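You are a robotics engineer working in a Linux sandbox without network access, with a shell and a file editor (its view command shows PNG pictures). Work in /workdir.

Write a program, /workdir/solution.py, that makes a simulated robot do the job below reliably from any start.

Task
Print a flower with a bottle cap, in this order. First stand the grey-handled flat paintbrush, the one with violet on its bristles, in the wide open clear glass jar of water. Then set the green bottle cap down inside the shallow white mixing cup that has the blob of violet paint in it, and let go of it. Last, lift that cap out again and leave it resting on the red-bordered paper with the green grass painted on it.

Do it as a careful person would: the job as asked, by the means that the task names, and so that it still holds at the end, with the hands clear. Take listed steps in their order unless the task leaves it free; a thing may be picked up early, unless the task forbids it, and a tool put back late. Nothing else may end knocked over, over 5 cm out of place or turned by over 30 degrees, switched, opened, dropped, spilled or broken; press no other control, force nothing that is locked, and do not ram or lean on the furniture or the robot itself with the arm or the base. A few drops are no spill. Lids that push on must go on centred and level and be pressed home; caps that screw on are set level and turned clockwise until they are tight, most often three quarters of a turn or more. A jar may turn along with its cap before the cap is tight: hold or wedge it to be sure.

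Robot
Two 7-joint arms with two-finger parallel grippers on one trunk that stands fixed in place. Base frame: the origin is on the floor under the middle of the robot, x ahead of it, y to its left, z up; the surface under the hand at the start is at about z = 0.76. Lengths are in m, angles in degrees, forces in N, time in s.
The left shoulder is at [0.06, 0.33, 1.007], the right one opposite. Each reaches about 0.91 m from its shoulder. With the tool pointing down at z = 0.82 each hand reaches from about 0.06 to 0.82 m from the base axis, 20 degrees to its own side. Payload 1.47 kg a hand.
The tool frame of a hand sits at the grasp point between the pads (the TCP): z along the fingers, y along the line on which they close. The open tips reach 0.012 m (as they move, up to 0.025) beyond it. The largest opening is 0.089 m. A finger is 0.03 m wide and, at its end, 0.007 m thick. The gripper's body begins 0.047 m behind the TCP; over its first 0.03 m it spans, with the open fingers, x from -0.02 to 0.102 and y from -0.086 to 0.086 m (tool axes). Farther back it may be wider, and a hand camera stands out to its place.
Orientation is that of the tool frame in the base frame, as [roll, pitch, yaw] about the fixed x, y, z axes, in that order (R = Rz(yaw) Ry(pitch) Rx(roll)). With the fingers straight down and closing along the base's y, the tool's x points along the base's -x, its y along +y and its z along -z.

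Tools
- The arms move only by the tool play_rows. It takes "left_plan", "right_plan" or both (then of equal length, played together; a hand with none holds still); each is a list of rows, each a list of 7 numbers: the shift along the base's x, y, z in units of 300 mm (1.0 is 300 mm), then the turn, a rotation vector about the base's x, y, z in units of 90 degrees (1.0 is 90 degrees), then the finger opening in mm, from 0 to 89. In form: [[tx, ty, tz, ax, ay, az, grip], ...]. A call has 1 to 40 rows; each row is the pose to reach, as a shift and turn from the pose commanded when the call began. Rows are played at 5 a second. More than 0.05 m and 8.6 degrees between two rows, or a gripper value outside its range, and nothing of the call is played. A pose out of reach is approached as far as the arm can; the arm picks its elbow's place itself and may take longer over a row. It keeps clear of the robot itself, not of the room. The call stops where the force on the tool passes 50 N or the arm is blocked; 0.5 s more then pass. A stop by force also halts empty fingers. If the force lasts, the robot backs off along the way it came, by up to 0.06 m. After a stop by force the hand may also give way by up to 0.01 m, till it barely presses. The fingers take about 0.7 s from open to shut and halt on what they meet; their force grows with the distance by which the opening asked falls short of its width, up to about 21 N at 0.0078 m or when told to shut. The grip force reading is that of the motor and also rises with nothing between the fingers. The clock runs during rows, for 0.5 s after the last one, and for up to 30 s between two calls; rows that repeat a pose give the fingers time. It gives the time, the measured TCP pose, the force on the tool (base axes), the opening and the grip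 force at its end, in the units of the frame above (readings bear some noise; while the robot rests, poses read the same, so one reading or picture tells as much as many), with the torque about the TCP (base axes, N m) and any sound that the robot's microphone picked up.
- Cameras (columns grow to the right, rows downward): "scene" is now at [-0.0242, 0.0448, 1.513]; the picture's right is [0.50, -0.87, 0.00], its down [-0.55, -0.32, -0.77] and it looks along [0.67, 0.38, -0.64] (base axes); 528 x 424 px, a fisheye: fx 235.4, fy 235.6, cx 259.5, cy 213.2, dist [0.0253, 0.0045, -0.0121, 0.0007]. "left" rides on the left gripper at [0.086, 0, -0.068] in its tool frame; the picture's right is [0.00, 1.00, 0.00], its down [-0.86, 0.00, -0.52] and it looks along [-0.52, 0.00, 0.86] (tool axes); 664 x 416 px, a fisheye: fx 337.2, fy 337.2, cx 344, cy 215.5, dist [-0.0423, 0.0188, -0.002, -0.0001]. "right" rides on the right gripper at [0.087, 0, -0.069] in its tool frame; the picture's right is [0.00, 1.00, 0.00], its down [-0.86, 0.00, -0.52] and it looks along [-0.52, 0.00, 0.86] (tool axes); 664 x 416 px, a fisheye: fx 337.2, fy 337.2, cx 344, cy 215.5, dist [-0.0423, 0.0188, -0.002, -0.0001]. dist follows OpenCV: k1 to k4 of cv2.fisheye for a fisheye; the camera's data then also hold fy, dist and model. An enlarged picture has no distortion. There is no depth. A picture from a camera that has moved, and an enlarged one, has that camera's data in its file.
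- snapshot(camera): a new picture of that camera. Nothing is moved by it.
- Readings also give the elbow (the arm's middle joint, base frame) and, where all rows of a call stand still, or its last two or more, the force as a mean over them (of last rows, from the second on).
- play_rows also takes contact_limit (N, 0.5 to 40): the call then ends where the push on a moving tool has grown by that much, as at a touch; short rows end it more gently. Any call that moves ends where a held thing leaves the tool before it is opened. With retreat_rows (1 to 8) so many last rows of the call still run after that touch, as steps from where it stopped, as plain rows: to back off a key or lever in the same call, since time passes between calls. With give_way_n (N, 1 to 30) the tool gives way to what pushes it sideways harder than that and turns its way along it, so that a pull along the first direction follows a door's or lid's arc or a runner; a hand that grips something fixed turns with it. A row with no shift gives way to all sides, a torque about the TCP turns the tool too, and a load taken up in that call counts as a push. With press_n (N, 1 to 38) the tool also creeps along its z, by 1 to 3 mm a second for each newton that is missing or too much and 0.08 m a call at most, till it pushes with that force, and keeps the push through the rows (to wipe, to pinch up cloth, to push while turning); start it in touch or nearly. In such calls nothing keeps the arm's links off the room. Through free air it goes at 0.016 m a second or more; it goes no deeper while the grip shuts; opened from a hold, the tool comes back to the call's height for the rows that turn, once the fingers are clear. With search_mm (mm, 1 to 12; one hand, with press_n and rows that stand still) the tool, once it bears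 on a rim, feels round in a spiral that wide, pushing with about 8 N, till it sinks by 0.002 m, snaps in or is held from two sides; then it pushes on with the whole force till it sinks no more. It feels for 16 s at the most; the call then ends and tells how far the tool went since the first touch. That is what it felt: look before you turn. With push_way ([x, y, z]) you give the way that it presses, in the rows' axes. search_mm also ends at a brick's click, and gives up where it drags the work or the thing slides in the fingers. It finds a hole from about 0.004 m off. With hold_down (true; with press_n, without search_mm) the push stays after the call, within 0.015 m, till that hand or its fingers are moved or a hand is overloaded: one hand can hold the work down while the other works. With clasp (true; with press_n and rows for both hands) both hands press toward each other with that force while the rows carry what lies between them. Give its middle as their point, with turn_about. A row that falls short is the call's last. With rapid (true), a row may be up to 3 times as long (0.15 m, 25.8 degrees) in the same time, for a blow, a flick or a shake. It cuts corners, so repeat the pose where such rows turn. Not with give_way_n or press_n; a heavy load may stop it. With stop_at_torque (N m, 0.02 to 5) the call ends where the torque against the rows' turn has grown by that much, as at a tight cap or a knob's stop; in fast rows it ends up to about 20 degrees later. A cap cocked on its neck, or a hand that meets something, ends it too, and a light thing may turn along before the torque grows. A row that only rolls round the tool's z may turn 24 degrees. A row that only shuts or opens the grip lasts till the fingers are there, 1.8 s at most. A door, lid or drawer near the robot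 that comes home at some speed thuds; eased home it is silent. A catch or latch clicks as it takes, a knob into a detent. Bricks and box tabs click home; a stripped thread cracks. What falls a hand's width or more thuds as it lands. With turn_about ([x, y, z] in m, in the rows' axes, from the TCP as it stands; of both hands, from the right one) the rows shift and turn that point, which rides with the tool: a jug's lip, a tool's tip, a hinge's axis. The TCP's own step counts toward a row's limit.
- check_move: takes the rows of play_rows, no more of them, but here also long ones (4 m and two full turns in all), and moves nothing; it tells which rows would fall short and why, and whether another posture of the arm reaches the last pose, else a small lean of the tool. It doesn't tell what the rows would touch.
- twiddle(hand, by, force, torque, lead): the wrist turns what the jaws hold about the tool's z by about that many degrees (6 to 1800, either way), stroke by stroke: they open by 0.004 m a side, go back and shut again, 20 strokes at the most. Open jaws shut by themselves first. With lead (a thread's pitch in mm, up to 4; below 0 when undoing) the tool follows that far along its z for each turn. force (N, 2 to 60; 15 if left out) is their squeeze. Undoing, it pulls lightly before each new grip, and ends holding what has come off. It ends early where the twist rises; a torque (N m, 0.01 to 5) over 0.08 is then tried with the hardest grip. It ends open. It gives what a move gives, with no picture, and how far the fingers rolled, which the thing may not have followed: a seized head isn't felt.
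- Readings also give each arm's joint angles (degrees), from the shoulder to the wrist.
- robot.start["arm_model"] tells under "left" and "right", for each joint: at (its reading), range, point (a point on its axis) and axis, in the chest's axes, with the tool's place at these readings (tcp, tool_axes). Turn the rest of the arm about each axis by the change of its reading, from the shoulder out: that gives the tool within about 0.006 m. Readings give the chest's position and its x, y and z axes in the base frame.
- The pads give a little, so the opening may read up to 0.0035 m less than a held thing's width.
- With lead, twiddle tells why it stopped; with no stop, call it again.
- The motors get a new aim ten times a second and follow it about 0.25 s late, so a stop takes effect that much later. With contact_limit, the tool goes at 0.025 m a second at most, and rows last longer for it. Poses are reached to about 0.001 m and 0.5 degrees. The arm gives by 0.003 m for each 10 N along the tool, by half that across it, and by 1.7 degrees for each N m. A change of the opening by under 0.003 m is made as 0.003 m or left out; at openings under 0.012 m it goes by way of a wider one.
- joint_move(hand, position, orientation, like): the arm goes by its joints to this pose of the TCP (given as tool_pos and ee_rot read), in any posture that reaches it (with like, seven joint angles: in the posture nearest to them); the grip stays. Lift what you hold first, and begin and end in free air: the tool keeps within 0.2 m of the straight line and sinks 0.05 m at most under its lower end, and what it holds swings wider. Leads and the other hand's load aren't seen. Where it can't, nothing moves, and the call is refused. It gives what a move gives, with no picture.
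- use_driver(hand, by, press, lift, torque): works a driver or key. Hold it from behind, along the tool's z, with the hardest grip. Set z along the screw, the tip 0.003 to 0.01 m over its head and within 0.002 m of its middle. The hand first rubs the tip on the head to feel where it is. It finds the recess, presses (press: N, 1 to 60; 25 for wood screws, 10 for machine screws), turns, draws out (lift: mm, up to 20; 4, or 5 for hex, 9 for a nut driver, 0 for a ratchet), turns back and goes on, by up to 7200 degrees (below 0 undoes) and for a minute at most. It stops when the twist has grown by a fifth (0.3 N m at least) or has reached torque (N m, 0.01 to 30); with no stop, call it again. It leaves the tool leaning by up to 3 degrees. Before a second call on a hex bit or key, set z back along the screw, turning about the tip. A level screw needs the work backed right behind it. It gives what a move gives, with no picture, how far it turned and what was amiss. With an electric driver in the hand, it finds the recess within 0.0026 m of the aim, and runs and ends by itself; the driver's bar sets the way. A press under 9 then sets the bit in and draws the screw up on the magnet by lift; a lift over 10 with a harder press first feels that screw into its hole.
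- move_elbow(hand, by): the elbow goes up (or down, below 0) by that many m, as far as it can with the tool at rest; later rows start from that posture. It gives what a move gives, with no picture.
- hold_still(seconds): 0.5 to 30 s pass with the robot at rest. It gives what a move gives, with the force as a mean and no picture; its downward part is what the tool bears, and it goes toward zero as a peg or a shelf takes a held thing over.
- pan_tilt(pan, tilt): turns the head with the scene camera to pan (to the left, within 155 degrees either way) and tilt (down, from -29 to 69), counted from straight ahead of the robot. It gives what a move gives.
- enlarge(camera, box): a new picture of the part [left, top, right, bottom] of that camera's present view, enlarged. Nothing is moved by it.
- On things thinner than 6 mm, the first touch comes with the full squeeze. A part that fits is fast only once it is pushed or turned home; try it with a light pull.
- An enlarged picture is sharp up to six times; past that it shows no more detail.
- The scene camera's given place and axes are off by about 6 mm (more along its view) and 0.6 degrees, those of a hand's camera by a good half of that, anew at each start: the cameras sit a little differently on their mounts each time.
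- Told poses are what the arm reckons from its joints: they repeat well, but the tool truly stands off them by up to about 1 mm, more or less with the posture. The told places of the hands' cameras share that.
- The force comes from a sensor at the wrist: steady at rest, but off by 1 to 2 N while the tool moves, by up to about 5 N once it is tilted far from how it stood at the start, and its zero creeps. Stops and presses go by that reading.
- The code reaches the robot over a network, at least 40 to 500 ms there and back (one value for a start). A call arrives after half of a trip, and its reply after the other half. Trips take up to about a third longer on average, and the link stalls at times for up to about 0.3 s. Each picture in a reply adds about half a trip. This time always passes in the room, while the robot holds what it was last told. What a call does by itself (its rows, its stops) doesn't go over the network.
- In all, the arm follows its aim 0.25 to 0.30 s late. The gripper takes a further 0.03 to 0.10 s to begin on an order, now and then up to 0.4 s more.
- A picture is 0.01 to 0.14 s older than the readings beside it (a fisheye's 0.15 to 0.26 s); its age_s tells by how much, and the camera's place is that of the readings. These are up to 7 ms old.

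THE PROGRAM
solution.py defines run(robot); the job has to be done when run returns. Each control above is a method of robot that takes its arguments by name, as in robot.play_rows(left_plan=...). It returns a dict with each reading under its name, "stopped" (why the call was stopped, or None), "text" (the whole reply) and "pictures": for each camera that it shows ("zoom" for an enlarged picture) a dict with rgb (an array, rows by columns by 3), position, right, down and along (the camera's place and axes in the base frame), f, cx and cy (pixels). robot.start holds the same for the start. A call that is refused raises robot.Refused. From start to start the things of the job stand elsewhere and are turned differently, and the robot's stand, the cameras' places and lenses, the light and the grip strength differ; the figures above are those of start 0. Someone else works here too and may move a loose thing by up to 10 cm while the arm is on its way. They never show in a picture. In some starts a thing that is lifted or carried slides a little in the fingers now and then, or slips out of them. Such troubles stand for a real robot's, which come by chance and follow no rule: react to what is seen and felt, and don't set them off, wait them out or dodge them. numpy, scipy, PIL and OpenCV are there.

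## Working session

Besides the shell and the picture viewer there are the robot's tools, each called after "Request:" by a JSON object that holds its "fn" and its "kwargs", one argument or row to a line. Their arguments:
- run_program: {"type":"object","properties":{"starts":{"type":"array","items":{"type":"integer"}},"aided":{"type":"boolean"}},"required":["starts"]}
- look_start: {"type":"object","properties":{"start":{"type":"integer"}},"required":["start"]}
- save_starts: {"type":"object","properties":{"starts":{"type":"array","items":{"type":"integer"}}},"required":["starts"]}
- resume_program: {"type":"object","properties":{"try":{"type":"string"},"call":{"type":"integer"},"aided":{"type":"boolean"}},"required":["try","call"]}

Start 0 reads:
t: 0.0
left_tool_pos: [0.3555, 0.1644, 1.1673]
left_ee_rot: [-180.0, 0.0, -180.0]
left_contact_force: [0.0, 0.0, 0.0]
left_moment: [0.0, 0.0, 0.0]
left_opening: 0.0888
left_grip_force: 0.1
left_joint angles: [62.0, -26.2, -22.6, 106.4, -9.9, 97.9, -139.9]
left_elbow: [0.0379, 0.415, 1.291]
right_tool_pos: [0.3647, -0.1429, 1.1112]
right_ee_rot: [-180.0, 0.0, -180.0]
right_contact_force: [0.0, 0.0, 0.0]
right_moment: [0.0, 0.0, 0.0]
right_opening: 0.0888
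right_grip_force: 0.0
right_joint angles: [58.0, -24.5, -20.0, 115.4, -8.2, 87.9, -140.1]
right_elbow: [0.0341, -0.4051, 1.2939]
chest position: [0.0001, 0.0001, 1.0071]
chest axes: [[1.0, -0.0002, 0.0], [0.0002, 1.0, 0.0], [0.0, 0.0, 1.0]]
head pan, tilt: [29.9, 39.7]
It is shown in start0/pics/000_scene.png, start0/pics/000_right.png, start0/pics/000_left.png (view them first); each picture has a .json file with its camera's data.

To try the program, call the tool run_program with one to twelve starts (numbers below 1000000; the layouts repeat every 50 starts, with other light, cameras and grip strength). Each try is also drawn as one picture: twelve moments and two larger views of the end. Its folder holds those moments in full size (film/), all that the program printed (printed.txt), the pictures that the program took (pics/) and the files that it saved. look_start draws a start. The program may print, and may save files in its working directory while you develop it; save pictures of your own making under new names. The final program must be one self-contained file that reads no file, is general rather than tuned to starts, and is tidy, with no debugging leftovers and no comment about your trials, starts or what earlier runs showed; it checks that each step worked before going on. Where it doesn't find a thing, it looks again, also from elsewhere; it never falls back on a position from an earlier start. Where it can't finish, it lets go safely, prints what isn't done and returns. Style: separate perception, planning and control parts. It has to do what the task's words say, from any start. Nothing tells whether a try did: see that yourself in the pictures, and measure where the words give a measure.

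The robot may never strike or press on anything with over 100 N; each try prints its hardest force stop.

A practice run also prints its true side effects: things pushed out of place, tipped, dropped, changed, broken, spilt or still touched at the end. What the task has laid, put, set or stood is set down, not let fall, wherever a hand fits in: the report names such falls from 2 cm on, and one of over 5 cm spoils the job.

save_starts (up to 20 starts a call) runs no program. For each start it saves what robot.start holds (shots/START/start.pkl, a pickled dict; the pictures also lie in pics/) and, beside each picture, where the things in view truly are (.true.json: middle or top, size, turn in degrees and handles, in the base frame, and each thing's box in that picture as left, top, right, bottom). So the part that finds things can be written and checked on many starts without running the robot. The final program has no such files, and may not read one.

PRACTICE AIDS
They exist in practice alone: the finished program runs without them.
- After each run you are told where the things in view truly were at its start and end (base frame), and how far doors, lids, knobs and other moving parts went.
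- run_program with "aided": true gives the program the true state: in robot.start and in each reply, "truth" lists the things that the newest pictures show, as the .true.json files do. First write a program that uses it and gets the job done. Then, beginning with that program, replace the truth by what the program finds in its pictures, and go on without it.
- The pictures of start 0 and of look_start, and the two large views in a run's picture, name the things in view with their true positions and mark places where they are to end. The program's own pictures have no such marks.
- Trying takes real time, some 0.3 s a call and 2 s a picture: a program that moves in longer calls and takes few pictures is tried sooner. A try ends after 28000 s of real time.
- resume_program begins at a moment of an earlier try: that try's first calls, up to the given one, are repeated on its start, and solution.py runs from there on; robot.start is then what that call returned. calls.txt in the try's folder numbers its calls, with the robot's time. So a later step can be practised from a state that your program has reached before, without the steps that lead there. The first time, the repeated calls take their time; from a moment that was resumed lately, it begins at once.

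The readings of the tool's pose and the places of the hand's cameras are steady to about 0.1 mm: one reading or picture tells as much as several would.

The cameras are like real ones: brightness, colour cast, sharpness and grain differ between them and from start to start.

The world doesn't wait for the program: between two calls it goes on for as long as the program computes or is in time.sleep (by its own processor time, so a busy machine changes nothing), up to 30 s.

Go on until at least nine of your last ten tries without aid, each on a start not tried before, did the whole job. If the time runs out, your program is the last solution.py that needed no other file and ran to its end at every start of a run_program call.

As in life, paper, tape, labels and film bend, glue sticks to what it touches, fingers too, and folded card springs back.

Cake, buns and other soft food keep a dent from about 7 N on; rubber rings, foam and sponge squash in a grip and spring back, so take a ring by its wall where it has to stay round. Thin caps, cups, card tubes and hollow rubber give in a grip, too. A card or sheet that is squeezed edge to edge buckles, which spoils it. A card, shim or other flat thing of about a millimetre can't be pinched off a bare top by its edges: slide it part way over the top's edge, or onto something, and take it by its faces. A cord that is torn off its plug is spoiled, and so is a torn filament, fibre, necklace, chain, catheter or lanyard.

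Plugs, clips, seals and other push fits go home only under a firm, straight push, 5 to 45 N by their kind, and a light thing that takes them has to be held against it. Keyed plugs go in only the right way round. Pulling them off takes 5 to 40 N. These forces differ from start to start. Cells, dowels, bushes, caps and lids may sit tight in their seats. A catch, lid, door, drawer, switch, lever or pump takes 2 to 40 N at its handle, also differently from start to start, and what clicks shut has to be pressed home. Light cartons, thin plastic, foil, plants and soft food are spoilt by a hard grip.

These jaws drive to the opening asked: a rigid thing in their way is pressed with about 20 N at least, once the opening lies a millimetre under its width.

```bash
cd /workdir; ls -laR . | head -50; cat start0/pics/*.json; nproc; free -g; python3 -c "import cv2, scipy, numpy; print(cv2.__version__, scipy.__version__, numpy.__version__)"; python3 --version; pip list 2>/dev/null
```

```text
.:
total 16
drwxr-xr-x  4 agent agent 4096 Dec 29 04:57 .
drwxr-xr-x 22 root  root  4096 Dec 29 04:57 ..
drwxr-xr-x  2 agent agent 4096 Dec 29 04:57 pics
drwxr-xr-x  3 agent agent 4096 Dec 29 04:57 start0

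./pics:
total 8
drwxr-xr-x 2 agent agent 4096 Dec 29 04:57 .
drwxr-xr-x 4 agent agent 4096 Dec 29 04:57 ..

./start0:
total 12
drwxr-xr-x 3 agent agent 4096 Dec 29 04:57 .
drwxr-xr-x 4 agent agent 4096 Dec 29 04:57 ..
drwxr-xr-x 2 agent agent 4096 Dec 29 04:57 pics

./start0/pics:
total 1068
drwxr-xr-x 2 agent agent   4096 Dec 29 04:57 .
drwxr-xr-x 3 agent agent   4096 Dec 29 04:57 ..
-rw-r--r-- 1 agent agent    271 Jan  1  1970 000_left.json
-rw-r--r-- 1 agent agent 346881 Jan  1  1970 000_left.png
-rw-r--r-- 1 agent agent    269 Jan  1  1970 000_right.json
-rw-r--r-- 1 agent agent 403881 Jan  1  1970 000_right.png
-rw-r--r-- 1 agent agent    273 Jan  1  1970 000_scene.json
-rw-r--r-- 1 agent agent 317752 Jan  1  1970 000_scene.png
{"position": [0.2703, 0.165, 1.2353], "right": [0.0002, 1.0, 0.0004], "down": [0.8554, -0.0004, 0.5179], "along": [0.5179, 0.0002, -0.8554], "f": 337.2, "cx": 344.0, "cy": 215.5, "fy": 337.2, "dist": [-0.0423, 0.0188, -0.002, -0.0001], "model": "fisheye", "age_s": 0.186}{"position": [0.278, -0.1431, 1.1809], "right": [0.0003, 1.0, 0.0002], "down": [0.8555, -0.0003, 0.5177], "along": [0.5177, 0.0, -0.8555], "f": 337.2, "cx": 344.0, "cy": 215.5, "fy": 337.2, "dist": [-0.0423, 0.0188, -0.002, -0.0001], "model": "fisheye", "age_s": 0.175}{"position": [-0.0242, 0.0448, 1.513], "right": [0.4986, -0.8668, 0.0], "down": [-0.5536, -0.3185, -0.7695], "along": [0.667, 0.3837, -0.6387], "f": 235.4, "cx": 259.5, "cy": 213.2, "fy": 235.6, "dist": [0.0253, 0.0045, -0.0121, 0.0007], "model": "fisheye", "age_s": 0.184}2
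               total        used        free      shared  buff/cache   available
Mem:               3           0           3           0           0           3
Swap:              0           0           0
4.12.0 1.16.1 2.3.5
Python 3.13.15
```

View /workdir/start0/pics/000_scene.png

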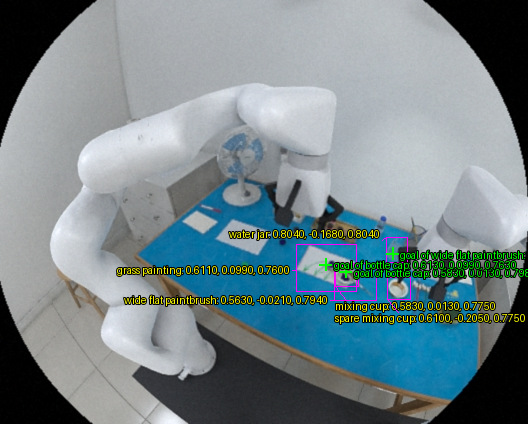

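View /workdir/start0/pics/000_right.png

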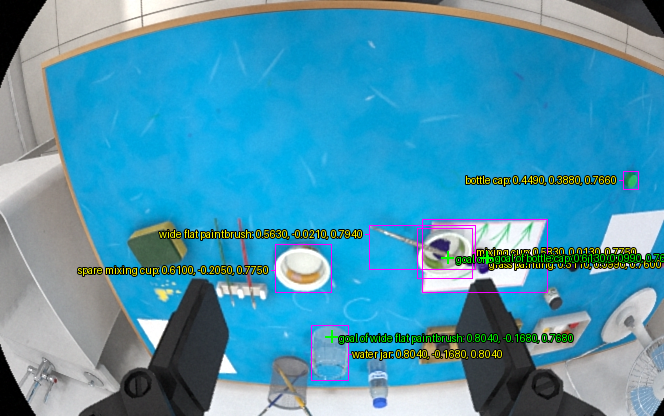

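View /workdir/start0/pics/000_left.png

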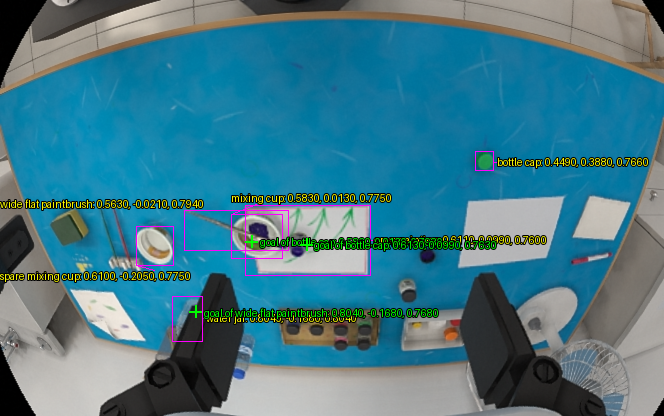

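Request:
{"fn": "save_starts", "kwargs": {
  "starts": [0,1,2,3,4,5,6,7,8,9,10,11,12,13,14,15,16,17,18,19]
}}

```text
shots/0: start.pkl, pics/000_scene.true.json, pics/000_right.true.json, pics/000_left.true.json
shots/1: start.pkl, pics/000_scene.true.json, pics/000_right.true.json, pics/000_left.true.json
shots/2: start.pkl, pics/000_scene.true.json, pics/000_right.true.json, pics/000_left.true.json
shots/3: start.pkl, pics/000_scene.true.json, pics/000_right.true.json, pics/000_left.true.json
shots/4: start.pkl, pics/000_scene.true.json, pics/000_right.true.json, pics/000_left.true.json
shots/5: start.pkl, pics/000_scene.true.json, pics/000_right.true.json, pics/000_left.true.json
shots/6: start.pkl, pics/000_scene.true.json, pics/000_right.true.json, pics/000_left.true.json
shots/7: start.pkl, pics/000_scene.true.json, pics/000_right.true.json, pics/000_left.true.json
shots/8: start.pkl, pics/000_scene.true.json, pics/000_right.true.json, pics/000_left.true.json
shots/9: start.pkl, pics/000_scene.true.json, pics/000_right.true.json, pics/000_left.true.json
shots/10: start.pkl, pics/000_scene.true.json, pics/000_right.true.json, pics/000_left.true.json
shots/11: start.pkl, pics/000_scene.true.json, pics/000_right.true.json, pics/000_left.true.json
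shots/12: start.pkl, pics/000_scene.true.json, pics/000_right.true.json, pics/000_left.true.json
shots/13: start.pkl, pics/000_scene.true.json, pics/000_right.true.json, pics/000_left.true.json
shots/14: start.pkl, pics/000_scene.true.json, pics/000_right.true.json, pics/000_left.true.json
shots/15: start.pkl, pics/000_scene.true.json, pics/000_right.true.json, pics/000_left.true.json
shots/16: start.pkl, pics/000_scene.true.json, pics/000_right.true.json, pics/000_left.true.json
shots/17: start.pkl, pics/000_scene.true.json, pics/000_right.true.json, pics/000_left.true.json
shots/18: start.pkl, pics/000_scene.true.json, pics/000_right.true.json, pics/000_left.true.json
shots/19: start.pkl, pics/000_scene.true.json, pics/000_right.true.json, pics/000_left.true.json
```

Request:
{"fn": "look_start", "kwargs": {
  "start": 1
}}

```text
t: 0.0
left_tool_pos: [0.3572, 0.159, 1.1486]
left_ee_rot: [-180.0, -0.1, -179.9]
left_contact_force: [0.0, 0.0, 0.0]
left_moment: [0.0, 0.0, 0.0]
left_opening: 0.0887
left_grip_force: 0.1
left_joint angles: [62.4, -26.6, -23.0, 109.8, -10.0, 94.8, -139.2]
left_elbow: [0.0369, 0.417, 1.291]
right_tool_pos: [0.3788, -0.1001, 1.1253]
right_ee_rot: [180.0, 0.0, -180.0]
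right_contact_force: [0.0, 0.0, 0.0]
right_moment: [0.0, 0.0, 0.0]
right_opening: 0.0887
right_grip_force: 0.0
right_joint angles: [47.2, -15.7, -9.4, 106.9, -2.5, 88.6, -141.8]
right_elbow: [0.0459, -0.357, 1.3031]
chest position: [0.0, 0.0001, 1.0072]
chest axes: [[1.0, 0.0, 0.0], [0.0, 1.0, 0.0], [0.0, 0.0, 1.0]]
head pan, tilt: [13.3, 66.6]
pictures: runs/002_start1/pics/000_scene.png, runs/002_start1/pics/000_right.png, runs/002_start1/pics/000_left.png
```

Request:
{"fn": "save_starts", "kwargs": {
  "starts": [20,21,22,23,24,25,26,27,28,29]
}}

```text
shots/20: start.pkl, pics/000_scene.true.json, pics/000_right.true.json, pics/000_left.true.json
shots/21: start.pkl, pics/000_scene.true.json, pics/000_right.true.json, pics/000_left.true.json
shots/22: start.pkl, pics/000_scene.true.json, pics/000_right.true.json, pics/000_left.true.json
shots/23: start.pkl, pics/000_scene.true.json, pics/000_right.true.json, pics/000_left.true.json
shots/24: start.pkl, pics/000_scene.true.json, pics/000_right.true.json, pics/000_left.true.json
shots/25: start.pkl, pics/000_scene.true.json, pics/000_right.true.json, pics/000_left.true.json
shots/26: start.pkl, pics/000_scene.true.json, pics/000_right.true.json, pics/000_left.true.json
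shots/27: start.pkl, pics/000_scene.true.json, pics/000_right.true.json, pics/000_left.true.json
shots/28: start.pkl, pics/000_scene.true.json, pics/000_right.true.json, pics/000_left.true.json
shots/29: start.pkl, pics/000_scene.true.json, pics/000_right.true.json, pics/000_left.true.json
```

```bash
cd /workdir; ls -R shots/0; cat shots/0/pics/000_left.true.json; echo; cat shots/0/pics/000_right.true.json; echo; python3 -c "
import pickle
d=pickle.load(open('shots/0/start.pkl','rb'))
for k,v in d.items():
    if k=='pictures':
        for c,p in v.items(): print(c,{a:(b if a!='rgb' else b.shape) for a,b in p.items()})
    else: print(k,repr(v))
"
```

```text
shots/0:
pics
start.pkl

shots/0/pics:
000_left.json
000_left.png
000_left.true.json
000_right.json
000_right.png
000_right.true.json
000_scene.json
000_scene.png
000_scene.true.json
{"time_s": 0.0, "things": [{"name": "wide flat paintbrush", "centre": [0.563, -0.021, 0.794], "size": [0.187, 0.009, 0.008], "yaw": 66.0, "tilt": 1, "foot_top_z": [0.788, 0.8], "box": [184, 210, 288, 250]}, {"name": "water jar", "centre": [0.804, -0.168, 0.804], "size": [0.068, 0.068, 0.088], "yaw": 31.0, "tilt": 0, "foot_top_z": [0.76, 0.848], "box": [172, 296, 202, 341]}, {"name": "bottle cap", "centre": [0.449, 0.388, 0.766], "size": [0.028, 0.028, 0.013], "yaw": -7.0, "tilt": 0, "foot_top_z": [0.76, 0.773], "box": [475, 151, 493, 170]}, {"name": "mixing cup", "centre": [0.583, 0.013, 0.775], "size": [0.085, 0.085, 0.03], "yaw": -90.0, "tilt": 0, "foot_top_z": [0.76, 0.791], "box": [231, 214, 282, 258]}, {"name": "grass painting", "centre": [0.611, 0.099, 0.76], "corners": [[0.688, -0.005, 0.76], [0.687, 0.205, 0.76], [0.537, 0.203, 0.76], [0.54, -0.008, 0.76]], "top_z": 0.76, "own_corners": [[0.537, 0.203, 0.76], [0.54, -0.008, 0.76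], [0.688, -0.005, 0.76], [0.687, 0.205, 0.76]], "lies_open": 1.0, "box": [245, 205, 370, 275]}, {"name": "spare mixing cup", "centre": [0.61, -0.205, 0.775], "size": [0.085, 0.085, 0.03], "yaw": -50.0, "tilt": 0, "foot_top_z": [0.76, 0.79], "box": [136, 226, 173, 265]}]}
{"time_s": 0.0, "things": [{"name": "wide flat paintbrush", "centre": [0.563, -0.021, 0.794], "size": [0.187, 0.009, 0.008], "yaw": 66.0, "tilt": 1, "foot_top_z": [0.788, 0.8], "box": [369, 225, 475, 269]}, {"name": "water jar", "centre": [0.804, -0.168, 0.804], "size": [0.068, 0.068, 0.088], "yaw": 31.0, "tilt": 0, "foot_top_z": [0.76, 0.848], "box": [311, 325, 348, 380]}, {"name": "bottle cap", "centre": [0.449, 0.388, 0.766], "size": [0.028, 0.028, 0.013], "yaw": -7.0, "tilt": 0, "foot_top_z": [0.76, 0.773], "box": [623, 171, 638, 189]}, {"name": "mixing cup", "centre": [0.583, 0.013, 0.775], "size": [0.085, 0.085, 0.03], "yaw": -90.0, "tilt": 0, "foot_top_z": [0.76, 0.791], "box": [417, 228, 472, 278]}, {"name": "grass painting", "centre": [0.611, 0.099, 0.76], "corners": [[0.688, -0.005, 0.76], [0.687, 0.205, 0.76], [0.537, 0.203, 0.76], [0.54, -0.008, 0.76]], "top_z": 0.76, "own_corners": [[0.537, 0.203, 0.76], [0.54, -0.008, 0.76], [0.688, -0.005, 0.76], [0.687, 0.205, 0.76]], "lies_open": 1.0, "box": [422, 219, 547, 292]}, {"name": "spare mixing cup", "centre": [0.61, -0.205, 0.775], "size": [0.085, 0.085, 0.03], "yaw": -50.0, "tilt": 0, "foot_top_z": [0.76, 0.79], "box": [275, 244, 331, 292]}]}
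stopped None
text 't: 0.0\nleft_tool_pos: [0.3555, 0.1644, 1.1673]\nleft_ee_rot: [-180.0, 0.0, -180.0]\nleft_contact_force: [0.0, 0.0, 0.0]\nleft_moment: [0.0, 0.0, 0.0]\nleft_opening: 0.0888\nleft_grip_force: 0.1\nleft_joint angles: [62.0, -26.2, -22.6, 106.4, -9.9, 97.9, -139.9]\nleft_elbow: [0.0379, 0.415, 1.291]\nright_tool_pos: [0.3647, -0.1429, 1.1112]\nright_ee_rot: [-180.0, 0.0, -180.0]\nright_contact_force: [0.0, 0.0, 0.0]\nright_moment: [0.0, 0.0, 0.0]\nright_opening: 0.0888\nright_grip_force: 0.0\nright_joint angles: [58.0, -24.5, -20.0, 115.4, -8.2, 87.9, -140.1]\nright_elbow: [0.0341, -0.4051, 1.2939]\nchest position: [0.0001, 0.0001, 1.0071]\nchest axes: [[1.0, -0.0002, 0.0], [0.0002, 1.0, 0.0], [0.0, 0.0, 1.0]]\nhead pan, tilt: [29.9, 39.7]'
t 0.0
left_tool_pos [0.3555, 0.1644, 1.1673]
left_ee_rot [-180.0, 0.0, -180.0]
left_contact_force [0.0, 0.0, 0.0]
left_moment [0.0, 0.0, 0.0]
left_opening 0.0888
left_grip_force 0.1
left_joint angles [62.0, -26.2, -22.6, 106.4, -9.9, 97.9, -139.9]
left_elbow [0.0379, 0.415, 1.291]
right_tool_pos [0.3647, -0.1429, 1.1112]
right_ee_rot [-180.0, 0.0, -180.0]
right_contact_force [0.0, 0.0, 0.0]
right_moment [0.0, 0.0, 0.0]
right_opening 0.0888
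right_grip_force 0.0
right_joint angles [58.0, -24.5, -20.0, 115.4, -8.2, 87.9, -140.1]
right_elbow [0.0341, -0.4051, 1.2939]
chest position [0.0001, 0.0001, 1.0071]
chest axes [[1.0, -0.0002, 0.0], [0.0002, 1.0, 0.0], [0.0, 0.0, 1.0]]
head pan, tilt [29.9, 39.7]
scene {'position': array([-0.0242,  0.0448,  1.513 ]), 'right': array([ 0.4986, -0.8668,  0.    ]), 'down': array([-0.5536, -0.3185, -0.7695]), 'along': array([ 0.667 ,  0.3837, -0.6387]), 'f': 235.4, 'cx': 259.5, 'cy': 213.2, 'fy': 235.6, 'dist': array([ 0.0253,  0.0045, -0.0121,  0.0007]), 'model': 'fisheye', 'age_s': 0.184, 'rgb': (424, 528, 3)}
right {'position': array([ 0.278 , -0.1431,  1.1809]), 'right': array([3.e-04, 1.e+00, 2.e-04]), 'down': array([ 8.555e-01, -3.000e-04,  5.177e-01]), 'along': array([ 0.5177,  0.    , -0.8555]), 'f': 337.2, 'cx': 344.0, 'cy': 215.5, 'fy': 337.2, 'dist': array([-0.0423,  0.0188, -0.002 , -0.0001]), 'model': 'fisheye', 'age_s': 0.175, 'rgb': (416, 664, 3)}
left {'position': array([0.2703, 0.165 , 1.2353]), 'right': array([2.e-04, 1.e+00, 4.e-04]), 'down': array([ 8.554e-01, -4.000e-04,  5.179e-01]), 'along': array([ 5.179e-01,  2.000e-04, -8.554e-01]), 'f': 337.2, 'cx': 344.0, 'cy': 215.5, 'fy': 337.2, 'dist': array([-0.0423,  0.0188, -0.002 , -0.0001]), 'model': 'fisheye', 'age_s': 0.186, 'rgb': (416, 664, 3)}
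arm_model {'left': {'at': [62.0, -26.17, -22.62, 106.4, -9.86, 97.89, -139.86], 'range': [[-175.0, 175.0], [-116.0, 118.0], [-175.0, 175.0], [-3.0, 181.0], [-175.0, 175.0], [-95.0, 178.0], [-175.0, 175.0]], 'point': [[0.06, 0.33, 0.0], [0.06, 0.33, 0.0], [-0.0007, 0.4441, 0.263], [0.0376, 0.4152, 0.2843], [0.2975, 0.2134, 0.407], [0.2975, 0.2134, 0.407], [0.3556, 0.1644, 0.31]], 'axis': [[0.0, 0.0, -1.0], [0.883, 0.4695, 0.0], [0.2071, -0.3894, -0.8975], [0.653, 0.7381, -0.1696], [-0.7573, 0.6385, -0.1372], [0.6446, 0.7646, 0.0], [0.0, -0.0001, 1.0]], 'slides': [False, False, False, False, False, False, False], 'tcp': [0.3556, 0.1644, 0.1602], 'tool_axes': [[-1.0, -0.0002, 0.0], [-0.0002, 1.0, 0.0001], [0.0, 0.0001, -1.0]]}, 'right': {'at': [57.96, -24.54, -20.01, 115.36, -8.19, 87.88, -140.06], 'range': [[-175.0, 175.0], [-116.0, 118.0], [-175.0, 175.0], [-3.0, 181.0], [-175.0, 175.0], [-95.0, 178.0], [-175.0, 175.0]], 'point': [[0.06, -0.33, 0.0], [0.06, -0.33, 0.0], [-0.0045, -0.4332, 0.2665], [0.0345, -0.4046, 0.287], [0.3062, -0.1916, 0.351], [0.3062, -0.1916, 0.351], [0.3645, -0.1428, 0.254]], 'axis': [[0.0, 0.0, 1.0], [-0.8477, 0.5305, 0.0], [-0.2203, -0.3521, 0.9097], [-0.6314, 0.7623, 0.1421], [0.7662, 0.6415, -0.0371], [-0.642, 0.7667, -0.0003], [0.0002, -0.0003, -1.0]], 'slides': [False, False, False, False, False, False, False], 'tcp': [0.3645, -0.1428, 0.1042], 'tool_axes': [[-1.0, 0.0001, -0.0002], [0.0001, 1.0, -0.0003], [0.0002, -0.0003, -1.0]]}}
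```

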